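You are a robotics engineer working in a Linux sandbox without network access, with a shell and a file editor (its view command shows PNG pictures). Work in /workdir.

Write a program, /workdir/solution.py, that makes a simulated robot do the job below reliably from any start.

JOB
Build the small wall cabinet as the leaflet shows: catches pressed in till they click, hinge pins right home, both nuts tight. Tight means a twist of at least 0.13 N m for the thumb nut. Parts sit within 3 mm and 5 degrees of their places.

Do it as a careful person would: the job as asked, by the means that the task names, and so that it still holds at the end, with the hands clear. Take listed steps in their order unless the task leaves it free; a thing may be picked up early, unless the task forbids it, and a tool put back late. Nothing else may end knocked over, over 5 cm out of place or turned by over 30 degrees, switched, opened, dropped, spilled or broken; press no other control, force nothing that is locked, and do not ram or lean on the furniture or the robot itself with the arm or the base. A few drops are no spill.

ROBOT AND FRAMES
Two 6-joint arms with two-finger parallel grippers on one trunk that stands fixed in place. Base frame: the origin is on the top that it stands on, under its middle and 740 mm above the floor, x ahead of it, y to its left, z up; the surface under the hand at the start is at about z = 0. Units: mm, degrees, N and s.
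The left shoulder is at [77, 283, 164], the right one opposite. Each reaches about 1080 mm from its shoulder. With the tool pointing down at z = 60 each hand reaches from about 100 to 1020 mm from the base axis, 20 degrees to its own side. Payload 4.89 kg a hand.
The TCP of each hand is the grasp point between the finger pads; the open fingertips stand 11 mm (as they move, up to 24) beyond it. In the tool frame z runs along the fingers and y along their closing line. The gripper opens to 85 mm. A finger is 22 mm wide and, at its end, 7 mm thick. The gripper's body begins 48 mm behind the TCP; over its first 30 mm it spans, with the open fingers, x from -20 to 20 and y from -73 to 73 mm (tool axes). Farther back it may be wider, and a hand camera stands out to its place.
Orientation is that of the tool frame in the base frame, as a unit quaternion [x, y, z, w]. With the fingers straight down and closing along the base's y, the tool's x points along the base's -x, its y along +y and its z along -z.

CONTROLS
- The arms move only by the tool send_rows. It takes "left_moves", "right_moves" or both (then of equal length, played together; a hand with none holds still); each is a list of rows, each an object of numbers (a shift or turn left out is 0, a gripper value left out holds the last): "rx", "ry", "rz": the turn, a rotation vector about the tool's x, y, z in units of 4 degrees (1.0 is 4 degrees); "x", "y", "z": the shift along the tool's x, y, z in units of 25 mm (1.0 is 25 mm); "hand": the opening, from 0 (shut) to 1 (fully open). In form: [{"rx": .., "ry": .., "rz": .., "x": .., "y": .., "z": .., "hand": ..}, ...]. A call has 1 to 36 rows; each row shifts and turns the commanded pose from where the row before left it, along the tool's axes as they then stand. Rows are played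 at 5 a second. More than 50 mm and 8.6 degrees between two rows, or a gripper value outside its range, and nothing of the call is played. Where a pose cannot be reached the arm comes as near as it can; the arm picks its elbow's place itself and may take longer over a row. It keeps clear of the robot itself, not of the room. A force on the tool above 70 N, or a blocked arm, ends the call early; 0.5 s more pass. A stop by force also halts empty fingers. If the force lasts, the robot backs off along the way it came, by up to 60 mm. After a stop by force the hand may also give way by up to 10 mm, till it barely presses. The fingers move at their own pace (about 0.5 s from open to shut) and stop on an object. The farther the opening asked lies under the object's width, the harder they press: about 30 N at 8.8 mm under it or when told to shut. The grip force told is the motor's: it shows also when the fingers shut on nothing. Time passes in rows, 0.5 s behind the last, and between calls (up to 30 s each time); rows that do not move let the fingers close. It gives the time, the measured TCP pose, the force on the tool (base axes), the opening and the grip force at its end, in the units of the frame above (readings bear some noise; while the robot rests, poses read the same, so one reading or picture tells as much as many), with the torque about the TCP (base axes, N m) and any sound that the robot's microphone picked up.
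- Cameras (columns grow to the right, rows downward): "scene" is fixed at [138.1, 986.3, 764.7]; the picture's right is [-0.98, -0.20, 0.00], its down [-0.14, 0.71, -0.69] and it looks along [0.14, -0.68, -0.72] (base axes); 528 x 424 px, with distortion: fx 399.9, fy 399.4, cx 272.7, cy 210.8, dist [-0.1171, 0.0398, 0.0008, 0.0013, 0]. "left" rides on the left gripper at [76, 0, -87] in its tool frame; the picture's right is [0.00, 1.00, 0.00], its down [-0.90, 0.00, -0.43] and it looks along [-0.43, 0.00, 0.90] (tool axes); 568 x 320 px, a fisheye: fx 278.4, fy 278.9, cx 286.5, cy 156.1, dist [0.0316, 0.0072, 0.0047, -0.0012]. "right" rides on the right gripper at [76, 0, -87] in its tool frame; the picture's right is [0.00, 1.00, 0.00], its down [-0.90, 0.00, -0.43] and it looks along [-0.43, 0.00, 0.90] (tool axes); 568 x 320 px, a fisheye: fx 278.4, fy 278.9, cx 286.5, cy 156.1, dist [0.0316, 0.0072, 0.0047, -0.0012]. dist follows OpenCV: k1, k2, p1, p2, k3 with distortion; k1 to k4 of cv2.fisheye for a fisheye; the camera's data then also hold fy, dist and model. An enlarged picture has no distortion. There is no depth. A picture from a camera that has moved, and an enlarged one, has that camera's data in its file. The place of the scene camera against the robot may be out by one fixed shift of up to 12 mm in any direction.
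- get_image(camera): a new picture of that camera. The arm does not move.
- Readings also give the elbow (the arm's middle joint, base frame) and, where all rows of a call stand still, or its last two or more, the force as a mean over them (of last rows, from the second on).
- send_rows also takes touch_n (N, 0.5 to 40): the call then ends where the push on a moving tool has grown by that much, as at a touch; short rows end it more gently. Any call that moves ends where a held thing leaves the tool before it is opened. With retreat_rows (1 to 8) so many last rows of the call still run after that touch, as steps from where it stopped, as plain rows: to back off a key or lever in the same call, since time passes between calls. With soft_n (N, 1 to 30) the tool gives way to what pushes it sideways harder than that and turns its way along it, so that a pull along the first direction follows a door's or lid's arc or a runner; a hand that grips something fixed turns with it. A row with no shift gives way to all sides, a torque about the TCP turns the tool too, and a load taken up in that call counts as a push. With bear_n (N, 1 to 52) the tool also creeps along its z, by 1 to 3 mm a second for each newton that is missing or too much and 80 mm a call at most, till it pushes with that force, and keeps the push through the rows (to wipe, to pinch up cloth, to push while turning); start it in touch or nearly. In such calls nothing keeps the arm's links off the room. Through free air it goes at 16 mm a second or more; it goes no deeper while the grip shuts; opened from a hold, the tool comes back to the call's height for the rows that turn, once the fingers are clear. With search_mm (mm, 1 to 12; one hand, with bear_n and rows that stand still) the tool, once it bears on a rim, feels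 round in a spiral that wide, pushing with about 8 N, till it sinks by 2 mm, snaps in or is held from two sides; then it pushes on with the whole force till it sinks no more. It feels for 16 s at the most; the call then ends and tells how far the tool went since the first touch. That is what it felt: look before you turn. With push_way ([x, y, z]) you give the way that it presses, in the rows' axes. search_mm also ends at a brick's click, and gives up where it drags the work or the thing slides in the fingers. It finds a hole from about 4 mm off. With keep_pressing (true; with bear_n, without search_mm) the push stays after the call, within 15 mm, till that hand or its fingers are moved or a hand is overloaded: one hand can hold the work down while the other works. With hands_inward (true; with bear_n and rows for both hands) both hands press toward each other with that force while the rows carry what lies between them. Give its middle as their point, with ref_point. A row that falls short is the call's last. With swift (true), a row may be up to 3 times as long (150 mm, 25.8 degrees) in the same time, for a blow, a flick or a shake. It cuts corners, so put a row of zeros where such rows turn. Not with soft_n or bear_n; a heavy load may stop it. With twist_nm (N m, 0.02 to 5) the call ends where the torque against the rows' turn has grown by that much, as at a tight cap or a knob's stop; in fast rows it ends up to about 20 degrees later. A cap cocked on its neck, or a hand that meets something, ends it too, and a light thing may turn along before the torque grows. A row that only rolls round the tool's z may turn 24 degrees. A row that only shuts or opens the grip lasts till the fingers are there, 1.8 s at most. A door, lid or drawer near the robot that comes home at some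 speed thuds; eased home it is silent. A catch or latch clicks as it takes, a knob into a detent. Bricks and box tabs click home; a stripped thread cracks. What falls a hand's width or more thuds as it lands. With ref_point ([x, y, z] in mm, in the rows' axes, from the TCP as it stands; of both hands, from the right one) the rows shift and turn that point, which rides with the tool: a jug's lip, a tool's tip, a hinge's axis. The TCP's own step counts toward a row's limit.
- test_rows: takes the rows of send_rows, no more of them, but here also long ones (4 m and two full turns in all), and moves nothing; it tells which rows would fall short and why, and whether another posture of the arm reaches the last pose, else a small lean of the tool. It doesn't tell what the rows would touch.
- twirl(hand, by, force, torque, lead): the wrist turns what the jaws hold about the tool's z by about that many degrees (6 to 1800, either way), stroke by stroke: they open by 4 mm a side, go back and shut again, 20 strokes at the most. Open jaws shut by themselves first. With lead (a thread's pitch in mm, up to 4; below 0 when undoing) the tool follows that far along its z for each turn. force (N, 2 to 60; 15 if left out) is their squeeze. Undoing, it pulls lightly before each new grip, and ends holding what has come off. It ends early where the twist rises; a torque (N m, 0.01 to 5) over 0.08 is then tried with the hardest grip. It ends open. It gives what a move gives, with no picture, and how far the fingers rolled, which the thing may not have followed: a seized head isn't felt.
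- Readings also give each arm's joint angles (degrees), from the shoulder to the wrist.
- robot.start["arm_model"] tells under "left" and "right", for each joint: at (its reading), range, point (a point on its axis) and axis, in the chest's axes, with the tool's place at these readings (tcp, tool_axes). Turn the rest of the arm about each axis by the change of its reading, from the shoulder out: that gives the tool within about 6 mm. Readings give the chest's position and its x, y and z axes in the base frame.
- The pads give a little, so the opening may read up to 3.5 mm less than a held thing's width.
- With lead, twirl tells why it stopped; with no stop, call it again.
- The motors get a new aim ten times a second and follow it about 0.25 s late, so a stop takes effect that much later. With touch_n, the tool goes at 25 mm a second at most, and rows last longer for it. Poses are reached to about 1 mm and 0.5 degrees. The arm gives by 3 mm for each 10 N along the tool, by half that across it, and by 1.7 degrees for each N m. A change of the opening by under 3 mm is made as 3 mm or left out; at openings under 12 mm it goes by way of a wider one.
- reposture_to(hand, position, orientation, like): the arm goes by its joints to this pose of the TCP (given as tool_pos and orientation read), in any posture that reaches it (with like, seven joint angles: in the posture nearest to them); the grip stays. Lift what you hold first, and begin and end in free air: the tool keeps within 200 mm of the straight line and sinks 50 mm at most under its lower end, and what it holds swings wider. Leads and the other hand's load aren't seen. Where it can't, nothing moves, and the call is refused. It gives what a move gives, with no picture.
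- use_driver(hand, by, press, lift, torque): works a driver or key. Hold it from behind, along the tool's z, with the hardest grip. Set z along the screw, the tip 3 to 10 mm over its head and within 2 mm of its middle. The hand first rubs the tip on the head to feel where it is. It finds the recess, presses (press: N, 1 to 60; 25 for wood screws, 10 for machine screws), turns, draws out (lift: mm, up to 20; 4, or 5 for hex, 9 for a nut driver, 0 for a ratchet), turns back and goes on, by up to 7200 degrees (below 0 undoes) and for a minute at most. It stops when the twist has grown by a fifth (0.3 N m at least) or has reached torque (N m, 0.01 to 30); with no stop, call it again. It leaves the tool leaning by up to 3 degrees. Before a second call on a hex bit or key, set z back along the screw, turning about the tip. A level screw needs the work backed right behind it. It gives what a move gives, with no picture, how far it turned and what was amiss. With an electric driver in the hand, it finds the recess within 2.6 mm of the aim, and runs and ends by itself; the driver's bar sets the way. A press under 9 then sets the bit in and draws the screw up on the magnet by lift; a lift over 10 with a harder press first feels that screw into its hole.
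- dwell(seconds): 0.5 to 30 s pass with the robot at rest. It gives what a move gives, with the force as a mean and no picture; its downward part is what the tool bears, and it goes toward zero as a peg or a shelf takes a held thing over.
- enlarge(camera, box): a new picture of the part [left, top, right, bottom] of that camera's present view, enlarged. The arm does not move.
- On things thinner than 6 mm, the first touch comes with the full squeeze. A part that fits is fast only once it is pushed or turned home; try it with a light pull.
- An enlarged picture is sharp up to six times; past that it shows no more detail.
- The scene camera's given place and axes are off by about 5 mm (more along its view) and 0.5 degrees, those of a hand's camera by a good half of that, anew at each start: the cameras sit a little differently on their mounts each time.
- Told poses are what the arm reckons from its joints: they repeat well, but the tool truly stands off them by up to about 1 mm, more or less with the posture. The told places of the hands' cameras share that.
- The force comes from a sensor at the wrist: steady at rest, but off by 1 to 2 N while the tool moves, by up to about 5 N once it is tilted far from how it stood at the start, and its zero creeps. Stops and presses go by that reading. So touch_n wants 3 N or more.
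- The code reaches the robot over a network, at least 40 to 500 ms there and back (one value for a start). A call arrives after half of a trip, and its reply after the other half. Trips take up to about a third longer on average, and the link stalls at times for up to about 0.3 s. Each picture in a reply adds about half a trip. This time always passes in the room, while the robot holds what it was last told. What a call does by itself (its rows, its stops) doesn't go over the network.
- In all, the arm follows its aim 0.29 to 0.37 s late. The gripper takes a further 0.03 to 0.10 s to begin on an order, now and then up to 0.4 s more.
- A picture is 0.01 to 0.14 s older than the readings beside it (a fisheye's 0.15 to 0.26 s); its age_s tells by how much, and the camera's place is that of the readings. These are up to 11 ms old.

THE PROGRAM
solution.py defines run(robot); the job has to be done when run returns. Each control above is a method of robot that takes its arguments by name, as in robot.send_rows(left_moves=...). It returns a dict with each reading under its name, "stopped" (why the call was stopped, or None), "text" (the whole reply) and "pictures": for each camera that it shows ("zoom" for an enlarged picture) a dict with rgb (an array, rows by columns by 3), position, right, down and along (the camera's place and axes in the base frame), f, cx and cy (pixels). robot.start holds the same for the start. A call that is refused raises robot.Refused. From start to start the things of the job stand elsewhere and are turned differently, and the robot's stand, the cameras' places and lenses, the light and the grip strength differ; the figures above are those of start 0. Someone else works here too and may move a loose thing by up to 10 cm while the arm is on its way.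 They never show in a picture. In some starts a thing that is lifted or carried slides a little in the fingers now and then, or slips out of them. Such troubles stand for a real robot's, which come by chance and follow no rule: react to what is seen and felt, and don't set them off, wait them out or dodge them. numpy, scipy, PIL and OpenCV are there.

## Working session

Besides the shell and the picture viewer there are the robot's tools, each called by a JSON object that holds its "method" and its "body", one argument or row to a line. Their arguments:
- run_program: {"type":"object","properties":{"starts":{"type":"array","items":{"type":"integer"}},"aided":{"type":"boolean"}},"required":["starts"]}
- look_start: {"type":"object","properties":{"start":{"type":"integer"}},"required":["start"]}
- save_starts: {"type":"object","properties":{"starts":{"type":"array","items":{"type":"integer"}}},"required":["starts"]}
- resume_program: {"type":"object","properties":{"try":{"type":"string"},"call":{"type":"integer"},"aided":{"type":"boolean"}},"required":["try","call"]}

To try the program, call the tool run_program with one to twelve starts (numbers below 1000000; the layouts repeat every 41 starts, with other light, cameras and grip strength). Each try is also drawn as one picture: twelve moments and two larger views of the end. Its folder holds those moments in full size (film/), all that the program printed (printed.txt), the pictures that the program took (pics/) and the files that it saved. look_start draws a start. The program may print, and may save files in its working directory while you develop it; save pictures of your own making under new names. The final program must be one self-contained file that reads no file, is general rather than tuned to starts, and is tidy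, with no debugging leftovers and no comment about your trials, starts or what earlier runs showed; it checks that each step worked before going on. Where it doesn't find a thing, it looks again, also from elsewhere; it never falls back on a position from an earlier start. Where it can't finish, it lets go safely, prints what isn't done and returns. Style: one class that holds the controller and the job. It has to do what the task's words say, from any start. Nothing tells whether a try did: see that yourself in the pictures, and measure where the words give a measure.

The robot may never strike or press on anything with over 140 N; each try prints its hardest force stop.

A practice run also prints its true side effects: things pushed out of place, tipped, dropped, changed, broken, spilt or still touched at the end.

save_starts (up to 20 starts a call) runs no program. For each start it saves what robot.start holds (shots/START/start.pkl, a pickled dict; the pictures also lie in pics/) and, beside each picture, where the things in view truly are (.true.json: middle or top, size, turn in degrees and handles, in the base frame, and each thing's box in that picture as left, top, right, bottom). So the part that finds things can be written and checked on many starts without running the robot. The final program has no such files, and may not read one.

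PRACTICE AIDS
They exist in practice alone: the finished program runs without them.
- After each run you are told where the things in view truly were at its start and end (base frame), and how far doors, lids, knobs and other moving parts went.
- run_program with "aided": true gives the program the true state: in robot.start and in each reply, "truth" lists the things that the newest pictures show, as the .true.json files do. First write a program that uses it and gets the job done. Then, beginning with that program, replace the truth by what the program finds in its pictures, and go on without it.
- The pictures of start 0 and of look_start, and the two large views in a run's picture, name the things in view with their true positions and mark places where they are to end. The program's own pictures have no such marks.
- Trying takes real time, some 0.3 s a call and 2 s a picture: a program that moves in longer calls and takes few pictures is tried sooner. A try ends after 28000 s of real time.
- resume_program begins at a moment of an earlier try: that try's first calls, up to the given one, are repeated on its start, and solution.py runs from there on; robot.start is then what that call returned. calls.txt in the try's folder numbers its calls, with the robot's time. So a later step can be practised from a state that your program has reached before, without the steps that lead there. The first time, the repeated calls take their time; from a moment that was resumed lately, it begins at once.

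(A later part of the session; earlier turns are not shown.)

```bash
cd /workdir && cat src/45_drop.py && sed -n 1,215p src/50_handle.py
```

```text
    # ------------------------------------------------------------------ finding what has dropped

    def agreement(self, pictures, name, pose, blur=1.2):
        """How well the pictures agree on a thing at a pose. It may be hidden in all but two."""
        supports = sorted([self.support(picture, name, pose, blur) for picture in pictures] + [0.2] * 3, reverse=True)
        return np.dot(supports[:3], (0.35, 0.5, 0.15))

    def look_alikes(self, picture, name, pose):
        """Poses, higher or lower and tilted, in which a thing would look much the same in a picture."""
        eye, half = self.camera(picture)[:3, 3], corners(name)[:, 0].max()
        ends = at(pose, [(-half, 0, 0), (half, 0, 0)])
        for rise, tilt in product(range(-48, 49, 6), (0, 0.1, -0.1, 0.22, -0.22, 0.38, -0.38) if half > 30 else (0,)):
            heights = ends[:, 2:] + rise + [[-tilt * half], [tilt * half]]
            if heights.min() > -3:
                a, b = eye + (ends - eye) * (heights - eye[2]) / (ends[:, 2:] - eye[2])
                yield shift(*(a + b) / 2) @ spin(np.degrees(np.cross(pose[:3, 0], unit(b - a)))) @ shift(*-pose[:3, 3]) @ pose

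    def fit_freely(self, pictures, name, pose, reaches):
        """Fits a thing at any height, and a long one at any tilt, to several pictures."""
        sort, (length, width, height) = KINDS[name], corners(name).max(0)
        spread = (4, 4, 4, 4 * (max(width, height) > 15), 4 * (length > 30), 4 * bool(sort.turn))
        return self.fit([(picture, sort.shade, sort.outline) for picture in pictures], pose, spread, reaches)[0]

    def sightings(self, picture, name):
        """Where one picture seems to show a thing, on the table or up on the cabinet: (score, pose)."""
        sort, middle = KINDS[name], at(picture["tool"], (-20, 0, 0))[:2]
        reach = 0.7 * self.camera(picture)[2, 3]
        levels = [8] + [top for thing in self.things if thing.name in ("cabinet", "door") and name != "door"
                        for top in [thing.pose[2, 3] + (DOOR_THICK if thing.name == "door" else RIM)]
                        if self.covers(thing, np.r_[middle, 0], 120)]
        for level, slant in product(levels, sort.slants):
            pose = frame((*middle, level + min(sort.heights) - 5)) @ spin((slant, 0, 0))
            yield from self.spot(picture, name, pose, reach, count=12 // len(sort.slants) + 2)

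    def rest_on_level(self, picture, name, pose):
        """The pose made exact if it is close to lying flat on a known surface; else None."""
        sort = KINDS[name]
        levels = [FLOOR, 10.0] + [door.pose[2, 3] + DOOR_THICK for door in self.things if door.name == "door"]
        rests = [self.along_sight(picture, name, pose, height)
                 for height in (*sort.heights, *(min(sort.heights) + level for level in levels if corners(name).max() < 30))]
        misses = [np.abs(at(T, corners(name)) - at(pose, corners(name)))[:, 2].max() for T in rests]
        return rests[np.argmin(misses)] if min(misses) < 3 and len(sort.slants) == 1 else None

    def find_dropped(self, part, pictures):
        """Adds the missing things of a part, in whatever lie and at whatever height the pictures agree on."""
        fixtures, found = self.loose("rack", "strip"), []

        def is_free(name, pose):
            inside = balls_at(pose, filling(name) * (1, 1, 1, 0))
            return np.median(self.distances(inside, fixtures)) > 2 and at(pose, corners(name))[:, 2].min() > -6 \
                and all(norm((pose - other.pose)[:2, 3]) > 13 for other in self.loose(*lies_of(name)))

        for name in lies_of(part) if self.missing(part) else ():
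            sightings = [(score, picture, T) for picture in pictures for score, T in self.sightings(picture, name)]
            tried = []
            for _, picture, T in sorted(sightings, key=lambda sighting: -sighting[0]):
                if len(tried) < 16 and not any(other is picture and norm((T - U)[:2, 3]) < 7 for other, U in tried):
                    tried.append((picture, T))
                    near = [other for other in pictures if norm((other["tool"] - T)[:2, 3]) < 0.8 * other["tool"][2, 3] + 60]
                    T = max(self.look_alikes(picture, name, T), key=lambda U: self.agreement(near, name, U, 2.5))
                    views = sorted(near, key=lambda other: -self.support(other, name, T, 2.5))[:3]
                    T = self.fit_freely(views, name, T, (8, 5, 3, 1.5, 1) if corners(name).max() > 30 else (2, 1))
                    merit = self.agreement(near, name, T) - 0.15 * sum(
                        other == name and norm(place - T[:2, 3]) < 12 for other, place in self.mistaken)
                    found.append((merit, name, T, [view for view in views if self.support(view, name, T) > 0.35]))
        self.note("dropped?", *["%s %.2f %s" % (n, m, T[:3, 3].round()) for m, n, T, _ in sorted(found, key=lambda entry: -entry[0]) if is_free(n, T)][:6])
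        for merit, name, T, views in sorted(found, key=lambda entry: -entry[0]):
            if merit > 0.55 and self.missing(name) and is_free(name, T):
                rest = self.rest_on_level(views[0], name, T)
                pose = T if rest is None else rest
                thing = self.add(name, self.hinge_side(views[0], name, pose) if name == "door" else pose)
                thing.views = views if rest is None else []

    def search(self, name, place):
        """Looks from several sides for a part that has dropped or vanished at a place."""
        pictures, last = [], None
        for height, radius in ((230, 80), (320, 170)):
            for point in (place * (1, 1, 0), *self.ring(place * (1, 1, 0), radius, 4)):
                views = [frame(point + UP * height, yaw) @ shift(-10) @ DOWN for yaw in (0, 60, -60)]
                ways = [(self.ease(hand, view, 85, None, 0), hand, view) for hand in HANDS for view in views
                        if self.held[hand] is None]
                for merit, hand, view in sorted(ways, key=lambda way: -way[0] - 60 * (way[1] == last))[:3]:
                    if merit > 0 and self.go(hand, view, opening=85):
                        pictures.append(self.shoot(hand, self.ring(point, 0.85 * height)))
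                        last = hand
                        break
            self.find_dropped(name, pictures)
            if not self.missing(name):
                return

    def locate(self, name):
        """Searches for a part where it was lost, and all over the table if none of its kind is known."""
        if part_of(name) in self.lost:
            self.search(name, self.lost.pop(part_of(name)))
        if not self.loose(*lies_of(name)):
            self.find_dropped(name, self.survey())
        if not self.loose(*lies_of(name)):
            raise RuntimeError("no " + part_of(name) + " was found")

    # ------------------------------------------------------------------ taking and placing

    def ease(self, hand, T, width, thing, lift):
        """How well the hand can work at T on a thing, coming from `lift` behind; below 0 where it cannot."""
        behind = T @ shift(z=-lift)
        arms = [self.joints(hand, pose) for pose in (T, behind)]
        if None in arms:
            return -np.inf
        balls = np.vstack([balls_at(T, self.gripper_balls(width)), self.links(hand, T, 20)])
        room = self.clearance(balls, [thing]) + 1
        if room < 0 or (balls[:, 2] - balls[:, 3]).min() < -0.5:
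            return -np.inf
        robot = -np.inf
        for heading in PARKING:
            other = self.parked(OTHER[hand], heading)
            robot = max(robot, min(self.robot_gap(hand, pose, width, other) for pose in (T, behind)))
            if robot > 35:
                break
        if robot < -8:
            return -np.inf
        sight = self.clearance(beads(at(behind, MOUNT[:3, 3]), at(T, (0, 0, 10)), 4, 30), [thing]) > 0
        tried = sum(np.exp(-norm((T - H)[:3, 3]) / 30 - min(norm(turn_between(T, H @ S)) for S in HALF_TURN) / 30)
                    for other, H in self.hindered if other == hand)
        merit = 270 + 2 * min(room, 12) + 4 * min(robot, 10) + min(robot, 35) + 25 * sight + min(arms[0][0][2], 60) / 3 \
            + 3 * min(self.gap(balls, self.clutter), 10) - 80 * tried \
            - np.degrees(np.arccos(min(-T[2, 2], 1))) - max(abs(arms[0][0][5]) - 60, 0) / 12
        return max(merit, 1)

    def plans(self, thing, places, grasps):
        """The ways (merit, hand, grasp, width, turn) of taking a thing to one of the places, best first."""
        plans, lift = [], 50 + np.ptp(corners(thing.name)[:, 2])
        for hand in HANDS:
            for rank, (grasp, width) in enumerate(grasps):
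                with self.imagine(thing, thing.pose, hand, inv(grasp)):
                    picks = [(self.ease(hand, thing.pose @ S @ grasp, width + SLACK, thing, 100), S)
                             for S in KINDS[thing.name].alike]
                    there = max(self.ease(hand, place @ grasp, width + 6, thing, lift) for place in places) \
                        if max(here for here, _ in picks) > 0 else -np.inf
                plans += [(here + there - rank, hand, grasp, width, S) for here, S in picks if here + there > 0]
        return sorted(plans, key=lambda plan: -plan[0])

    def settle(self, hand, goal, back=(0, 0, 4), turns=True):
        """Aims the tool closely at a pose. Each move ends a little off at random, so the misses are averaged."""
        if self.move(hand, goal, step=15, touch_n=8, rest=3)["stopped"]:
            self.hindered.append((hand, goal @ shift(z=20)))
            self.back_off(hand, 60)
            raise RuntimeError("the hand met something")
        for count in range(1, 7):
            T = self.pose(hand)
            turn = turn_between(T, goal) * turns
            askew = abs(turn[2]) > 0.15 or norm(turn) > 0.4
            end = shift(*(goal - T)[:3, 3] / count) @ T @ spin(turn * askew)
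            if self.move(hand, shift(*back) @ end @ spin(UP * 1.2 * askew), end, rest=3)["stopped"]:
                raise RuntimeError("the hand met something")
            if count > 1 and not askew:
                return

    def true_up(self, hand, goal):
        """Lifts the tool a little and lowers it again till it stands just at a pose along its own x."""
        for count in range(1, 10):
            miss = (inv(self.pose(hand)) @ goal)[0, 3]
            self.note("  true", round(miss, 2))
            if abs(miss) < 0.22:
                return
            end = self.pose(hand) @ shift(miss / count, 0, 0.9 * (-1) ** count)
            self.move(hand, shift(z=2.5) @ end, end, step=1.3, rest=2)

    def back_off(self, hand, distance):
        return self.move(hand, self.pose(hand) @ shift(z=-distance), step=30, rest=2)

    def lose(self, thing, pose):
        self.forget(thing)
        self.lost[part_of(thing.name)] = pose[:3, 3]

    def check_load(self, hand):
        thing = self.held[hand]
        if thing is not None and self.width(hand) < thing.width - 4:
            self.held[hand] = None
            self.lose(thing, self.pose(hand) @ thing.in_hand)
            self.note("LOST", thing.name, self.pose(hand)[:3, 3])
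            self.back_off(hand, np.clip(170 - self.pose(hand)[2, 3], 1, 90))
            raise RuntimeError("the " + thing.name + " slipped out of the fingers")

    def confirm(self, hand, thing):
        """Measures a thing from close by, and looks round for it if it is not there."""
        if self.examine(hand, thing):
            return
        self.mistaken.append((thing.name, thing.pose[:2, 3]))
        if thing.sought or thing.views is not None \
                or not (self.go(hand, shift(z=110) @ self.pose(hand)) and self.examine(hand, thing, 120)):
            self.lose(thing, thing.pose)
        thing.sought = True
        raise RuntimeError("the " + thing.name + " was not where it had been seen")

    def take(self, hand, thing, grasp, width, turn):
        """Measures a thing from behind its grasp, grips it and lifts it."""
        planned = thing.pose @ turn @ grasp
        self.confirm(hand, thing)
        goal = thing.pose @ turn @ grasp
        if norm((goal - planned)[:3, 3]) > 2 and self.ease(hand, goal, width + SLACK, thing, 100) < 0:
            raise RuntimeError("the " + thing.name + " has to be taken in another way")
        tips = at(goal, [(x, y, fingertip(width)) for x in (-11, 11) for y in (-width / 2, width / 2)])
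        goal = shift(z=max(0.8 - tips[:, 2].min(), 0)) @ goal
        self.settle(hand, goal @ shift(z=-28))
        self.move(hand, self.pose(hand) @ shift(z=28), touch_n=6, step=5, rest=2)
        if at(inv(goal), self.pose(hand)[:3, 3])[2] > -3:
            self.grip(hand, 0)
        self.note("  grip", self.width(hand), self.force(hand), at(inv(goal), self.pose(hand)[:3, 3]).round(2))
        if not min(width, 2 * KINDS[thing.name].boxes[0][1].min()) - 3.5 < self.width(hand) < width + 1.5:
            self.grip(hand, width + SLACK)
            self.back_off(hand, 80)
            self.confirm(hand, thing)
            self.hindered.append((hand, goal))
            raise RuntimeError("the grip missed the " + thing.name)
        error = inv(self.pose(hand)) @ thing.pose @ turn @ grasp
        thing.in_hand = shift(error[0, 3], 0, error[2, 3]) @ spin((0, turn_between(np.eye(4), error)[1], 0)) @ inv(grasp)
        thing.width, thing.sought, self.held[hand] = min(width, self.width(hand) + 1), False, thing
        if thing.name in BOARDS and thing.views is None:
            self.slots[thing.name] = thing.pose
        for heading in self.parkings(hand, [self.pose(hand) @ shift(z=-z) for z in (60, 104)])[:1]:
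            if self.robot_gap(hand, self.pose(hand) @ shift(z=-104)) < 12:
                self.park(OTHER[hand], heading)
        self.slide(hand, UP * 14, step=5)
        self.back_off(hand, 90)

    def pick(self, thing, plans):
        """Takes a thing by the first plan that the arm can follow; gives the hand, or None."""
        tried = []
        for _, hand, grasp, width, turn in plans:
            T = thing.pose @ turn @ grasp
            if len(tried) < 24 and not any(h == hand and np.allclose(T, H, atol=0.4) for h, H in tried):
                tried.append((hand, T))
                if self.go(hand, T @ shift(z=-100), [T], opening=width + SLACK):
                    self.note("pick", thing.name, hand, round(_), "lean", round(np.degrees(np.arccos(min(-T[2, 2], 1)))), "at", grasp[:3, 3].round())
                    self.take(hand, thing, grasp, width, turn)
                    return hand
                self.hindered.append((hand, T))
        return None

    def carry(self, hand, places, offset, **options):
        """Takes the held thing to `offset` beside the handiest of the places; gives its number, or None."""
        thing = self.held[hand]
        poses = [place @ inv(thing.in_hand) for place in places]
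        merits = [self.ease(hand, T, thing.width + 6, thing, 60) for T in poses]
        for i in np.argsort(merits)[::-1][:12]:
            if self.go(hand, shift(*offset) @ poses[i], [poses[i]], **options):
                return i
        return None

    def aim(self, hand, seat):
        """The tool's pose that has the held thing on a seat of the cabinet."""
        return self.cabinet.pose @ seat @ inv(self.held[hand].in_hand)

    def lower(self, hand, goal, force=5.0, beyond=2.0, step=5.0):
        """Goes down to a pose till it is felt; gives how far short of it the tool ended."""
        self.slide(hand, UP * (goal[2, 3] - beyond - self.pose(hand)[2, 3]), touch_n=force, step=step, rest=1)
        return self.pose(hand)[2, 3] - goal[2, 3]

    def feel_in(self, hand, force=8.0, reach=3.5, **options):
        return self.send(hand, [{}] * 2, bear_n=force, search_mm=reach, **options)

    def sway(self, hand, radius):
        """Rubs the held part round on what it rests on, so that it can drop into a gap close by."""
        start, steps = self.pose(hand), np.arange(1, 31)
        sizes = radius * np.sqrt(np.sin(np.pi * steps / 30).clip(0))
        self.move(hand, *(shift(size * np.cos(0.63 * i), size * np.sin(0.63 * i)) @ start @ spin(UP * 0.2 * size * np.sin(i))
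                          for i, size in zip(steps, sizes)), rest=3)

    def release(self, hand, seat=None, wider=9.0, back=80.0):
        thing, self.held[hand] = self.held[hand], None
        thing.seat = seat
        thing.pose = self.pose(hand) @ thing.in_hand if seat is None else self.cabinet.pose @ seat
        self.grip(hand, thing.width + wider)
        self.back_off(hand, back)

    def put_down(self, hand, places, turn=np.eye(4)):
        """Sets the held thing down on one of the places, where its axes are then reckoned with a turn."""
        thing = self.held[hand]
        chosen = self.carry(hand, places, UP * 55)
        if chosen is None:
            raise RuntimeError("no way to put the " + thing.name + " down")
        goal = places[chosen] @ inv(thing.in_hand)
        self.settle(hand, shift(z=32) @ goal)
        for force in (3.5, 5, 7):
            if self.lower(hand, goal, force, 1.0, 2.5) < 2.5:
                break
        self.note("  down", round(self.pose(hand)[2, 3] - goal[2, 3], 2))
        self.release(hand)
        thing.pose, thing.views = frame((*thing.pose[:2, 3], places[chosen][2, 3]), yaw_of(thing.pose @ turn)), None

    def set_aside(self, hand):
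        """Lays a small thing on the table, or a large one back where it was."""
        thing = self.held[hand]
        small = np.ptp(corners(thing.name), axis=0).max() < 100
        spots = [frame(spot + UP * min(KINDS[thing.name].heights), yaw) for spot in self.free_spots(thing)[:3]
                 for yaw in range(0, 360, 45)]
        self.put_down(hand, spots if small and spots else [thing.pose])

    def free_spots(self, thing):
        """Bare places on the table, roomy and central ones first."""
        points = self.bare_places
        rooms = [min(self.clearance(np.array([(x, y, z, 0) for z in (8, 60)]), [thing]),
                     norm(self.clutter[:, :2] - (x, y)).min(), 70) for x, y, _ in points]
        spots = []
        for i in np.argsort(0.12 * norm(points - (240, 0, 0)) - rooms):
            if rooms[i] > 25 and all(norm(points[i] - spot) > 55 for spot in spots):
                spots.append(points[i])
        return spots[:12]

    def halfway_places(self, thing, places):
        """For each free spot, the poses there from which one hand can take a thing to the places."""
        sort = KINDS[thing.name]
        for spot in self.free_spots(thing):
            options = []
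```

```bash
cd /workdir && sed -n 216,410p src/50_handle.py
```

```text
            for pose in [frame(spot + UP * min(sort.heights), yaw) for yaw in (range(0, 360, 30) if sort.turn else (0,))]:
                balls = balls_at(pose, filling(thing.name))
                if min(self.clearance(balls, [thing]), self.gap(balls, self.clutter), self.gap(balls, MAST)) > 12:
                    with self.imagine(thing, pose):
                        options += [(plan[0], pose) for plan in self.plans(thing, places, sort.grasps)[:1]]
            options.sort(key=lambda option: -option[0])
            yield [pose @ S for merit, pose in options[:6] if merit > options[0][0] - 60
                   for S in (sort.rolls if sort.turn else sort.alike[::3])]

    def shift_nearer(self, thing, places):
        """Moves a thing to a free spot from where one hand can take it to the places. False if no hand can."""
        sort, spots = KINDS[thing.name], self.halfway_places(thing, places)
        for count in (2, 4, 6):
            rests = [pose for poses in islice(spots, count) for pose in poses]
            hand = rests and self.pick(thing, self.plans(thing, rests, sort.grasps + list(sort.makeshift)))
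            if hand:
                self.put_down(hand, rests)
                return True
        return False

    @contextmanager
    def imagine(self, thing, pose, hand=None, in_hand=None):
        """Has a thing at a pose, or in a hand, for the time of planning."""
        truth = thing.pose, thing.in_hand, self.held
        thing.pose, thing.in_hand = pose, in_hand
        self.held = {h: thing if h == hand else self.held[h] for h in HANDS}
        yield
        thing.pose, thing.in_hand, self.held = truth

    def holder(self, name):
        return next((hand for hand in HANDS if self.held[hand] is not None and self.held[hand].name == name), None)

    def turn_over(self, name):
        """Gives a small part a quarter turn into this lie, with a leaning grip."""
        before = KINDS[name].before
        grasp, width = KINDS[before].grasps[0]
        tips = at(inv(LIE) @ grasp, [(x, 0, fingertip(width)) for x in (-11, 11)])
        height = max(min(KINDS[name].heights), 1 - tips[:, 2].min())
        places = [frame(spot + height * UP, yaw) @ inv(LIE) for spot in self.free_spots(None)[:4] for yaw in range(0, 360, 45)]
        hand = self.fetch(before, places)
        thing = self.held[hand]
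        self.put_down(hand, places, LIE)
        thing.name = name

    def meetings(self, giver):
        """Where the hands can meet (board's pose, other hand's grasp) to pass a board on, best first."""
        board, taker, meetings = self.held[giver], OTHER[giver], []
        self.held[giver] = None
        for y, yaw, roll in product((0, 120, -120), range(0, 360, 30), (45, -45)):
            pose = frame((340, y, 280), yaw) @ spin((roll, 0, 0))
            giving = pose @ inv(board.in_hand)
            for grasp in [S @ grasp for grasp, _ in KINDS[board.name].grasps[:5] for S in HALF_TURN if giving[2, 2] < -0.2]:
                room = min(self.robot_gap(giver, giving, other=pose @ grasp), self.robot_gap(taker, pose @ grasp, 30, giving))
                meetings.append((min(room, 12) - abs(grasp[0, 3]) / 6 - abs(y) / 100, pose, grasp))
        self.held[giver] = board
        return [meeting[1:] for meeting in sorted(meetings, key=lambda meeting: -meeting[0]) if meeting[0] > -25]

    def hand_over(self, giver):
        """Passes a board that is held across its width to the other hand, which takes it by its top."""
        board, taker = self.held[giver], OTHER[giver]
        for pose, grasp in self.meetings(giver)[:10]:
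            if self.go(giver, pose @ inv(board.in_hand), **SLOWLY) \
                    and not self.travel(taker, pose @ grasp @ shift(z=-100), [pose @ grasp], opening=30):
                pose = self.pose(giver) @ board.in_hand
                picture = self.shoot(taker, at(pose, corners(board.name, 15)))
                seen, share = self.fit([(picture, yellowness, KINDS[board.name].outline)], pose, (2, 2, 0, 0, 0, 0), hidden=False)
                self.note("  handed", round(share, 2), (inv(pose) @ seen)[:3, 3].round(2))
                goal = (seen if share > 0.5 else pose) @ grasp
                self.settle(taker, goal @ shift(z=-32))
                self.move(taker, self.pose(taker) @ shift(z=32), touch_n=6, step=5, rest=2)
                self.grip(taker, 0)
                self.note("  grip", self.width(taker), self.force(taker), at(inv(goal), self.pose(taker)[:3, 3]).round(2))
                if 2.5 < self.width(taker) < 7.5:
                    board.in_hand, board.width, self.held = inv(grasp), 6.0, {giver: None, taker: board}
                    self.grip(giver, 85)
                    self.back_off(giver, 90)
                    return
                self.grip(taker, 30)
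                self.back_off(taker, 100)
        raise RuntimeError("the " + part_of(board.name) + " could not be passed to the other hand")

    def right_board(self, name, places):
        """Gets a fallen board into a hand by its top: at once if it leans, else by way of the other hand."""
        board, = self.loose(KINDS[name].before)[:1]
        sort, slot = KINDS[board.name], self.slots.get(name, board.pose)
        if self.holder(board.name) or not self.pick(board, self.plans(board, [*places, slot], sort.grasps)):
            aloft = [frame((340, 0, 280), yaw) @ shift(*-board.pose[:3, 3]) @ board.pose for yaw in range(0, 360, 90)]
            giver = self.holder(board.name) or self.pick(board, self.plans(board, aloft, across(board)))
            if not giver:
                raise RuntimeError("no hand can take the " + board.name)
            self.hand_over(giver)
        board.name, board.pose = name, slot

    def fetch(self, name, places):
        """Gets a thing of this kind into a hand that can bring it to one of the places; gives that hand.

        What has dropped goes first, since it may be in the way.
        """
        if not self.holder(name):
            self.locate(name)
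            awry = self.loose(*lies_before(name))
            if awry and (not self.loose(name) or any(thing.views is not None for thing in awry)):
                self.right_board(name, places) if name in BOARDS else self.turn_over(name)
        if self.holder(name):
            return self.holder(name)
        for relays_left in (2, 1, 0):
            choices = [(self.plans(thing, places, KINDS[name].grasps), thing) for thing in self.loose(name)]
            choices.sort(key=lambda choice: (choice[1].views is None, -choice[0][0][0] if choice[0] else 0))
            for plans, thing in choices:
                hand = self.pick(thing, plans)
                if hand:
                    return hand
                if relays_left and thing.views is not None and self.shift_nearer(thing, places):
                    break
            else:
                if not (relays_left and any(self.shift_nearer(thing, places) for thing in self.loose(name))):
                    break
        raise RuntimeError("no hand can bring the " + name)

    def bring(self, name, seat, offset, glance=None):
        """Fetches a part to `offset` (cabinet's axes) beside its seat and measures the cabinet from there.

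        Gives the hand and the seat, turned as the part is.
        """
        seats = [seat @ S @ R for S in KINDS[name].alike for R in KINDS[name].rolls]
        hand = self.fetch(name, [self.cabinet.pose @ T for T in seats])
        for _ in range(2):
            chosen = self.carry(hand, [self.cabinet.pose @ T for T in seats], self.cabinet.pose[:3, :3] @ offset)
            if chosen is None:
                self.hindered += [(hand, self.aim(hand, T)) for T in seats[:2]]
                self.set_aside(hand)
                raise RuntimeError("no way to the cabinet with the " + name)
            if (glance or self.glance)(hand):
                self.measure_held(hand)
                return hand, seats[chosen]
            self.look_for_cabinet(hand)
        raise RuntimeError("the cabinet could not be measured")

    def measure_held(self, hand):
        """Follows a thing that has slid in the fingers."""
        thing = self.held[hand]
        sort = KINDS[thing.name]
        if sort.gripped is None:
            return
        points = at(thing.in_hand, corners(thing.name, 5))
        points[:, 0] = np.maximum(points[:, 0], -18)
        picture = self.shoot(hand, at(self.pose(hand), points))
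        centre = shift(z=fingertip(thing.width) - 8)

        def outline(eye):
            edges = placed_at(inv(centre) @ thing.in_hand, sort.gripped)(eye)
            x, y = edges[:, 0], np.abs(edges[:, 1])
            return edges[(x > 13) | (x > -13) & (y < 4.5) & (thing.width > 11)]

        spread = (2, 0.5, 4, 0, 2, 0.5) if sort.turn else (0, 0.5, 4, 0, 0, 0)
        fits = [self.fit([(picture, sort.shade, outline)], picture["tool"] @ centre @ shift(z=slid), spread,
                         (2.5, 1.2, 0.7, 0.4), hidden=False) for slid in (0, 4, 8)]
        pose, share = max(fits, key=lambda fit: fit[1] - 0.02 * norm((fit[0] - picture["tool"] @ centre)[:3, 3]))
        change = inv(picture["tool"] @ centre) @ pose
        self.note("  held", thing.name, round(share, 2), change[:3, 3].round(1), turn_between(np.eye(4), change)[1:].round(1))
        if share > 0.75 and (norm(change[:3, 3]) > 2 or norm(turn_between(np.eye(4), change)) > 2):
            change[1, 3] = 0
            thing.in_hand = centre @ change @ inv(centre) @ thing.in_hand

    def measure_door(self, hand):
        """The door swivels, sags and slides on the stud that it is held by. Gives its pose."""
        door, self.held[hand] = self.held[hand], None
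        picture = self.shoot(hand, at(self.pose(hand), [(x, y, 26) for x in (-40, 190) for y in (-170, 170)]))
        self.held[hand] = door
        stud = shift(*at(inv(door.in_hand), (0, 0, 18)))
        known = picture["tool"] @ door.in_hand @ stud
        views = [(picture, lightness, placed_at(inv(stud), face_outline)),
                 (picture, lightness, placed_at(inv(stud) @ shift(-stud[0, 3], STUDS[0][1]), stud_outline))]
        fits = []
        for slid in (0, 5, 10):
            _, pose = self.scan(picture, lightness, placed_at(inv(stud), door_outline), known @ shift(z=-slid), 0.1,
                                np.arange(-20, 20.1), 1.5)[0]
            fits.append(self.fit(views, pose, (0.3, 0.3, 0.5, 0.6, 0.6, 2), (3, 1.5, 0.7, 0.4)))
            if fits[-1][1] > 0.85:
                break
        pose, share = max(fits, key=lambda fit: fit[1])
        change = inv(known) @ pose
        self.note("  held door", round(share, 2), change[:3, 3].round(2), turn_between(np.eye(4), change).round(2))
        if share < 0.65:
            raise RuntimeError("the door could not be measured in the hand")
        change[:2, 3] = 0
        door.in_hand = door.in_hand @ stud @ change @ inv(stud)
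        return self.pose(hand) @ door.in_hand

    def note(self, *words):
        pass
```

```bash
cd /workdir && cat src/60_job.py src/70_run.py src/90_main.py; cat dev.py
```

```text
    # ------------------------------------------------------------------ the job

    def prepare(self):
        """Looks over the table and gauges both cameras."""
        if self.cabinet is None:
            self.survey()
        for hand in HANDS:
            if hand not in self.calibrated:
                self.calibrate(hand)

    def make_room(self):
        """Draws the cabinet nearer if the leaflet stands in the way of a hinge pin."""
        ends = np.c_[at(self.cabinet.pose, [(s * 232, HINGE_Y, HINGE_Z - 6) for s in (1, -1)]), (8, 8)]
        others = [thing for thing in self.things if thing.name != "leaflet"]
        lack = 10 - self.clearance(ends, others)
        self.note("room", round(lack, 1))
        if lack < 3:
            return
        walls = [self.cabinet.pose @ frame((s * 144, 25, RIM), 90 + flip) @ from_above(-20, 12.0)[0]
                 for s in (1, -1) for flip in (0, 180)]
        near = sorted(walls, key=lambda T: T[0, 3])[:2]
        free = self.clearance(balls_at(self.cabinet.pose, filling("cabinet")), [self.cabinet, *self.loose("leaflet")])
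        pull = np.array([-min(1.15 * lack, free - 3, 35), 0, 0])
        self.note("pull", pull, free)
        for hand, T in sorted(((hand, T) for hand in HANDS for T in near), key=lambda way: -self.ease(*way, 30, self.cabinet, 60)):
            if self.go(hand, shift(z=60) @ T, [T, shift(*pull) @ T], opening=34):
                if self.lower(hand, T, beyond=0) < 3:
                    self.grip(hand, 0)
                    self.slide(hand, pull, step=3, rest=2)
                    self.set_cabinet(shift(*pull) @ self.cabinet.pose)
                    self.grip(hand, 34)
                self.back_off(hand, 80)
                self.look_for_cabinet(hand)
                return

    def set_in(self, name, seat, entry):
        """Lowers a rail by `entry` into its notches, or a spacer or the bar on to the studs."""
        hand, seat = self.bring(name, seat, UP * (entry + 22))
        goal, seated = self.aim(hand, seat), min(entry / 2, 12)
        self.settle(hand, shift(z=entry + 9) @ goal)
        short = self.lower(hand, goal, 5)
        self.note("  short", round(short, 2))
        for _ in range(3):
            if short > seated:
                self.feel_in(hand)
                short = self.lower(hand, goal, 6)
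                self.note("  short", round(short, 2), at(inv(goal), self.pose(hand)[:3, 3]).round(2))
        if short > seated:
            self.slide(hand, UP * (entry + 25 - short), step=15)
            raise RuntimeError("the " + name + " did not go in")
        if short > 2:
            self.note("  pressed", round(self.lower(hand, goal, 14), 2))
        self.release(hand, seat, back=entry + 50)

    def slide_down(self, hand, goal):
        """Lowers a board down its grooves, swaying it where it is held up; gives how far short it ended.

        An end that catches on the rim turns the board in the fingers, so that is felt for at rest, and not forced.
        """
        self.settle(hand, shift(z=RIM - FLOOR + 14) @ goal)
        free = self.force(hand)[2]
        self.slide(hand, UP * -16.5, step=3, touch_n=10, rest=4)
        self.note("  rim", round(self.force(hand)[2] - free, 1), at(inv(goal), self.pose(hand)[:3, 3]).round(2))
        if self.force(hand)[2] > free + 1.2:
            self.sway(hand, 2.0)
        for radius in (1.0, 1.5, 1.0, 2.0, None):
            short = self.lower(hand, goal, 5)
            self.note("  short", round(short, 2), at(inv(goal), self.pose(hand)[:3, 3]).round(2))
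            if not (15 < short < 60 and radius):
                return short
            self.sway(hand, radius)
            self.slide(hand, UP * 2)

    def set_board(self, name, seat):
        """Puts a shelf or the divider in. One that sticks goes back to the rack, to be gripped anew."""
        hand, seat = self.bring(name, seat, UP * (RIM - FLOOR + 26))
        goal = self.aim(hand, seat)
        short = self.slide_down(hand, goal)
        if short > 15:
            self.slide(hand, UP * (RIM + 35 - short), step=10)
            self.hindered.append((hand, goal))
            self.set_aside(hand)
            raise RuntimeError("the " + name + " did not go in")
        if short > 2:
            self.note("  pressed", round(self.lower(hand, goal, 14), 2))
        if name == "shelf":
            self.true_up(hand, goal)
        self.release(hand, seat, back=RIM + 45)

    def slot_offsets(self):
        """How far each shelf stands off along itself, as a free hand sees it along the line of the slots."""
        views = [self.cabinet.pose @ S @ shift(-x, 0, 215) @ DOWN for x in (10, 50, -30) for S in HALF_TURN]
        for hand, view in sorted(product(HANDS, views), key=lambda way: -self.ease(*way, 85, None, 0)):
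            if self.held[hand] is None and self.go(hand, view, opening=85):
                if not self.glance(hand):
                    self.look_for_cabinet(hand)
                    raise RuntimeError("the cabinet has moved")
                shelves = self.fitted("shelf")
                picture = self.shoot(hand, at(self.cabinet.pose, [(x, y, RIM) for x in (-65, 65) for y in (-10, 10)]), True)
                fits = [self.fit([(picture, yellowness, slot_outline)], shelf.pose, (1, 0, 0, 0, 0, 0), (1.5, 1.0, 0.8))
                        for shelf in shelves]
                self.note("slots", hand, [(round((inv(self.cabinet.pose) @ T)[1, 3], 2), round(share, 2)) for T, share in fits])
                return [(shelf, (T - shelf.pose)[:3, 3]) for shelf, (T, share) in zip(shelves, fits) if share > 0.45]
        return []

    def line_up_shelves(self):
        """Shifts the shelves in their grooves till their slots lie in line for the divider."""
        for _ in range(3):
            astray = [(shelf, offset) for shelf, offset in self.slot_offsets() if norm(offset) > 0.42]
            for shelf, offset in astray:
                grasps = [shelf.pose @ S @ from_above(18.0, 6.0)[0] for S in HALF_TURN]
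                for hand, T in sorted(product(HANDS, grasps), key=lambda way: -self.ease(*way, 20, shelf, 50)):
                    if self.held[hand] is None and self.go(hand, shift(z=50) @ T, [T], opening=20):
                        self.settle(hand, shift(z=28) @ T)
                        if self.lower(hand, T, beyond=0) < 3:
                            self.grip(hand, 0)
                            self.true_up(hand, shift(*-offset) @ self.pose(hand))
                            self.grip(hand, 20)
                        self.back_off(hand, 80)
                        break
            if not astray:
                return

    def set_divider(self):
        self.line_up_shelves()
        self.set_board("divider", frame((0, 0, FLOOR + 29)))

    def set_catch(self, block):
        hand, seat = self.bring("standing catch", frame((*block, BLOCK_TOP + 2.5)), UP * 38)
        goal = self.aim(hand, seat)
        self.settle(hand, shift(z=16) @ goal)
        short = self.lower(hand, goal, 6)
        heard = self.state["text"]
        if "snap" not in heard and short > 4:
            heard += self.feel_in(hand, 12)["text"]
        if "snap" not in heard:
            heard += self.send(hand, [{}] * 8, bear_n=25)["text"]
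        self.note("  short", round(short, 2), at(inv(goal), self.pose(hand)[:3, 3]).round(2))
        if "snap" not in heard:
            self.slide(hand, UP * 35, step=15)
            raise RuntimeError("the catch did not click")
        self.release(hand, seat, back=50)

    def mesh_knuckles(self, hand, seat, sway):
        """Levels the held door and lowers it, swaying on its stud, till its knuckles drop between the cabinet's."""
        for _ in range(4):
            pose = self.measure_door(hand)
            self.move(hand, shift(z=24) @ self.aim(hand, seat), step=5, turn=1, rest=4)
            if norm(turn_between(pose, self.cabinet.pose)) < 1:
                break
        goal = self.aim(hand, seat)
        self.settle(hand, shift(z=20) @ goal)
        start = shift(z=-20) @ self.pose(hand)
        hanging = self.torque(hand)
        sways = [shift(z=15.5 - 0.9 * i) @ start @ spin(UP * sway * (-1) ** i) for i in range(7)]
        self.move(hand, *sways, shift(z=9.5) @ start, shift(z=7) @ start, step=3, turn=0.61, rest=4)
        relief = (self.torque(hand) - hanging) @ self.cabinet.pose[:3, 0]
        self.note("  relief", round(relief, 2), self.force(hand), hanging)
        if abs(relief) < 0.18:
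            short = self.lower(hand, goal, 5, 3, 2.5)
            self.note("  short", round(short, 2), self.force(hand), self.torque(hand))
            if short < 3.5:
                return True
        self.slide(hand, UP * (goal[2, 3] + 24 - self.pose(hand)[2, 3]), step=4, rest=4)
        return False

    def look_past_door(self, hand, seat):
        """Measures the cabinet from beside it, where the held door does not hide it."""
        for aside in (130, 90, 60):
            if self.go(hand, shift(*self.cabinet.pose[:3, :3] @ (0, -aside, 100)) @ self.aim(hand, seat), **SLOWLY):
                picture = self.shoot(hand, at(self.cabinet.pose, [(x, y, RIM) for x in (-170, 170) for y in (0, 130)]))
                if self.find_cabinet(picture) or self.find_cabinet(picture, 120):
                    return
        self.note("cabinet unseen")
        self.park(hand, **SLOWLY)
        self.look_for_cabinet(OTHER[hand])

    def lay_door(self, seat):
        hand = self.fetch("door", [self.cabinet.pose @ seat])
        self.measure_door(hand)
        self.look_past_door(hand, seat)
        if not self.go(hand, shift(z=30) @ self.aim(hand, seat), [self.aim(hand, seat)], **SLOWLY):
            raise RuntimeError("no way to the cabinet with the door")
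        if not any(self.mesh_knuckles(hand, seat, sway) for sway in (1.5, 2.4)):
            raise RuntimeError("the door's knuckles did not go between the cabinet's")
        self.release(hand, seat, 20, 100)

    def set_door(self):
        if not self.fitted("door"):
            self.lay_door(frame((0, 0, RIM)))
        door, = self.fitted("door")
        body, hand = self.cabinet.pose, min(HANDS, key=lambda hand: norm((self.pose(hand) - door.pose)[:2, 3]))
        pose, _ = self.fit([(self.look_for_cabinet(hand), lightness, face_outline)], door.pose, (3, 3, 5, 2, 2, 1),
                           (3, 1.5, 0.7, 0.4))
        self.note("  lies", round(_, 2), (pose - door.pose)[:3, 3].round(1), turn_between(door.pose, pose).round(1))
        if pose[2, 3] > RIM + 4 or norm(turn_between(door.pose, pose)) > 2.5:
            door.seat, door.pose = None, pose
            self.set_cabinet(body)
            raise RuntimeError("the door does not lie flat on the cabinet")

    def push_pin(self, hand, seat, side):
        """Pushes the held pin in from outside, and draws it out again if it does not go home.

        A pin that misses, binds or is home takes the loose cabinet along. Gives how far short it ended.
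        """
        out = side * self.cabinet.pose[:3, 0]
        self.settle(hand, shift(*out * 55) @ self.aim(hand, seat), out * 3)
        for push in (12, 14, 20, 16, 8):
            out, start = side * self.cabinet.pose[:3, 0], self.pose(hand)
            before = (start - self.aim(hand, seat))[:3, 3] @ out
            self.slide(hand, -out * min(push, before + 4), step=3, touch_n=12, rest=3)
            self.sight_hinge(hand, side)
            left = (self.pose(hand) - self.aim(hand, seat))[:3, 3] @ out
            self.note("  pin", round(left, 2), at(inv(self.aim(hand, seat)), self.pose(hand)[:3, 3]).round(2), self.force(hand))
            if left < 4 and before + 2.5 < push:
                return 0.0
            if left > 4 and before - left < min(push, before) - 5:
                break
        self.slide(hand, out * (58 - left), step=5, rest=2)
        self.sight_hinge(hand, side)
        return max(left, 4.0)

    def set_pin(self, side):
        seat = frame((side * 134.5, HINGE_Y, HINGE_Z), 90 + 90 * side)
        hand, seat = self.bring("pin", seat, np.array([side * 56.0, 0, 22]), lambda hand: self.sight_hinge(hand, side))
        for higher in (0, 2.3, -2.3, 4.6):
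            short = self.push_pin(hand, shift(z=higher) @ seat, side)
            if short < 46:
                break
        if short:
            self.back_off(hand, 40)
            self.set_aside(hand)
            raise RuntimeError("the pin did not go home")
        self.release(hand, seat, back=50)

    def start_thread(self, hand, goal, press):
        """Sets the held nut on its stud and turns it back and on; True if a light pull then finds it held."""
        self.settle(hand, shift(z=15) @ goal)
        free, wrist = self.force(hand)[2], self.state[hand + "_joint angles"][-1]
        back = np.clip(80, 45 - wrist, 170 - wrist)
        self.note("  short", round(self.lower(hand, goal, 3.5, step=2.5), 2), at(inv(goal), self.pose(hand)[:3, 3]).round(2))
        self.send(hand, [{"rz": -back / 40}] * 10 + [{"rz": 3.0}] * 18 + [{}] * 2, bear_n=press)
        self.slide(hand, UP * (3.5 + press / 4), step=2, rest=4)
        pull = free - self.force(hand)[2]
        self.note("  pull", round(pull, 2), at(inv(goal), self.pose(hand)[:3, 3]).round(2))
        if pull > 1.2:
            self.slide(hand, UP * -3.0, step=2, rest=2)
        else:
            self.slide(hand, UP * 12, step=4)
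            self.move(hand, self.pose(hand) @ spin(UP * (back - 216) / 2), shift(z=28) @ goal, rest=3)
        return pull > 1.2

    def set_nut(self, stud):
        hand, seat = self.bring("nut", frame((*stud, RIM + 48.5)), UP * 28)
        nut = self.held[hand]
        for press in (4, 5, 6):
            goal = self.aim(hand, seat)
            if self.start_thread(hand, goal, press):
                break
            self.glance(hand)
            self.measure_held(hand)
        else:
            self.set_aside(hand)
            raise RuntimeError("the nut did not take the thread")
        self.held[hand], tight = None, False
        for _ in range(6):
            if not tight:
                reply = self.call("twirl", hand=hand, by=1200, force=15, torque=0.17, lead=1.0)
                tight = "rose to the torque" in reply["text"] and self.pose(hand)[2, 3] < goal[2, 3] + 3
        self.held[hand] = nut
        self.note("  end", tight, at(inv(goal), self.pose(hand)[:3, 3]).round(2))
        self.release(hand, seat, back=50)
        return tight

    def steps(self):
        yield "looking over the table", self.prepare, ()
        yield "making room", self.make_room, ()
        for i, block in enumerate(BLOCKS, 1):
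            yield f"catch {i}", self.set_catch, (block,)
        for i, x in enumerate(GROOVES, 1):
            yield f"shelf {i}", self.set_board, ("shelf", frame((x, 0, FLOOR + 36), 90))
        yield "divider", self.set_divider, ()
        for i, x in enumerate(NOTCHES, 1):
            yield f"rail {i}", self.set_in, ("rail", frame((x, 0, NOTCH_FLOOR + 4), 90), RIM - NOTCH_FLOOR)
        yield "door", self.set_door, ()
        for i, side in enumerate(sorted((1, -1), key=lambda side: -side * self.cabinet.pose[0, 0]), 1):
            yield f"hinge pin {i}", self.set_pin, (side,)
        for i, stud in enumerate(STUDS, 1):
            yield f"spacer {i}", self.set_in, ("spacer", frame((*stud, RIM + 22)), STUD_TOP - DOOR_THICK)
        yield "pull bar", self.set_in, ("bar", frame((0, STUDS[0][1], RIM + 36)), STUD_TOP - 32)
        for i, stud in enumerate(STUDS, 1):
            yield f"nut {i}", self.set_nut, (stud,)

    def attempt(self, label, step, arguments):
        """Does a step, trying again after a setback. False if it cannot be done, or if the step says so."""
        for _ in range(10):
            try:
                return step(*arguments) in (None, True)
            except (RuntimeError, self.robot.Refused) as setback:
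                print(label + ":", setback)
                self.note("SETBACK", label, setback)
        return False

    def let_go(self, hand):
        """Sets down what the hand holds, if need be right where it is, and takes the hand out of the way."""
        if self.held[hand] is not None:
            with suppress(RuntimeError):
                self.set_aside(hand)
        if self.held[hand] is not None:
            self.lower(hand, np.eye(4), 4, step=10)
            self.release(hand)
        self.park(hand)

    def run(self):
        steps = self.steps()
        for label, step, arguments in steps:
            if not self.attempt(label, step, arguments):
                print("Not done:", ", ".join([label] + [later for later, _, _ in steps]))
                break
        else:
            print("The cabinet is built.")
        for hand in HANDS:
            self.attempt("clearing the " + hand + " hand", self.let_go, (hand,))


def run(robot):
    CabinetBuilder(robot).run()

import pickle, time, traceback, base64, zlib
np.set_printoptions(precision=2, suppress=True, linewidth=200)
def log(*a):
    with open('log.txt','a') as f: print(*a,file=f)
def brief(r):
    known=('clock','left_','right_','chest','left joints','right joints')
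    return ' / '.join(l for l in r['text'].split('\n') if not l.startswith(known+('head pan',)))
class Stop(BaseException): pass
import builtins, collections
SAID=collections.Counter()
def print(*a,file=None):
    if file: return builtins.print(*a,file=file)
    SAID[' '.join(map(str,a))[:70]]+=1
class Dev(CabinetBuilder):
    LAST=None; SKIP=(); GO_ON=False
    def __init__(s,robot):
        s.truth=robot.start.get('truth') or []; s.ncall=0; s.tag=''; s.done=[]
        super().__init__(robot)
    def call(s,name,**k):
        try: r=super().call(name,**k)
        except s.robot.Refused as e: log('  #%d REFUSED'%s.ncall,name,e); raise
        s.ncall+=1
        if r.get('truth'): s.truth=r['truth']
        b=brief(r)
        if name in('send_rows','twirl','reposture_to','dwell') and (b or set(k)-{'left_moves','right_moves','seconds'}):
            h=k.get('hand') or ('left' if 'left_moves' in k else 'right')
            log('  #%d %.0fs'%(s.ncall,r['clock']),name[:5],h[0],' '.join('%s=%s'%(a,v) for a,v in k.items() if 'moves' not in a and a!='hand'),r[h+'_tool_pos'],'F',r[h+'_contact_force'],'T',r[h+'_ft_torque'],'w',r[h+'_gripper_width'],'|',b.replace('the commanded pose now lies on the row\'s line, as far along as the tool got','').replace('the force on the tool changed by as much as was asked','touch'))
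        if name=='test_rows' and b!='every row is in reach': log('  #%d test'%s.ncall,b[:200])
        return r
    def shoot(s,hand,points,*a):
        p=super().shoot(hand,points,*a)
        q=dict(p,rgb=None,free=np.packbits(p['free']),mount=s.mount[hand],truth=s.truth,tag=s.tag,call=s.ncall,things=[(t.name,t.pose,t.seat,t.in_hand,t is s.held[hand]) for t in s.things]); p['call']=s.ncall
        pickle.dump(q,open('p%03d.pkl'%s.ncall,'wb'))
        return p
    def note(s,*w): log('#%d'%s.ncall,*w)
    def save(s,tag):
        d={k:v for k,v in s.__dict__.items() if k not in('robot','state','truth')}; d['lens']={h:dict(v,rgb=np.zeros((320,568,0))) for h,v in d['lens'].items()}
        pickle.dump(d,open('state_%s.pkl'%tag.replace(' ','_'),'wb')); log('== %s at call %d, %.0f s, cpu %.0f'%(tag,s.ncall,s.state['clock'],time.process_time()))
    @classmethod
    def resume(cls,robot,blob):
        s=cls(robot) if 'arm_model' in robot.start and 'left' in robot.start.get('pictures',{}) else cls.__new__(cls)
        s.robot=robot; s.state=robot.start; s.truth=[]
        s.__dict__.update(pickle.loads(zlib.decompress(base64.b64decode(blob))))
        return s
    def attempt(s,label,step,arguments):
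        if label in s.done or label in s.SKIP: return True
        s.tag=label; s.call('dwell',seconds=0.5); s.save(label)
        ok=super().attempt(label,step,arguments); s.done.append(label)
        if not ok and s.GO_ON and not label.startswith(('look','clear')):
            print('SKIPPED',label); ok=True
            for h in HANDS:
                if s.held[h] is not None: super().attempt('x',s.let_go,(h,))
        if label==s.LAST: s.call('dwell',seconds=0.5); s.save('last'); raise Stop
        return ok
def play(s):
    try: s.run()
    except Stop: pass
    except Exception: log(traceback.format_exc()[-900:]); print('CRASH',s.tag)
    builtins.print('; '.join(k+('*%d'%v if v>1 else '') for k,v in SAID.items()))
    log('== end %.0f s, cpu %.0f'%(s.state['clock'],time.process_time()))
```

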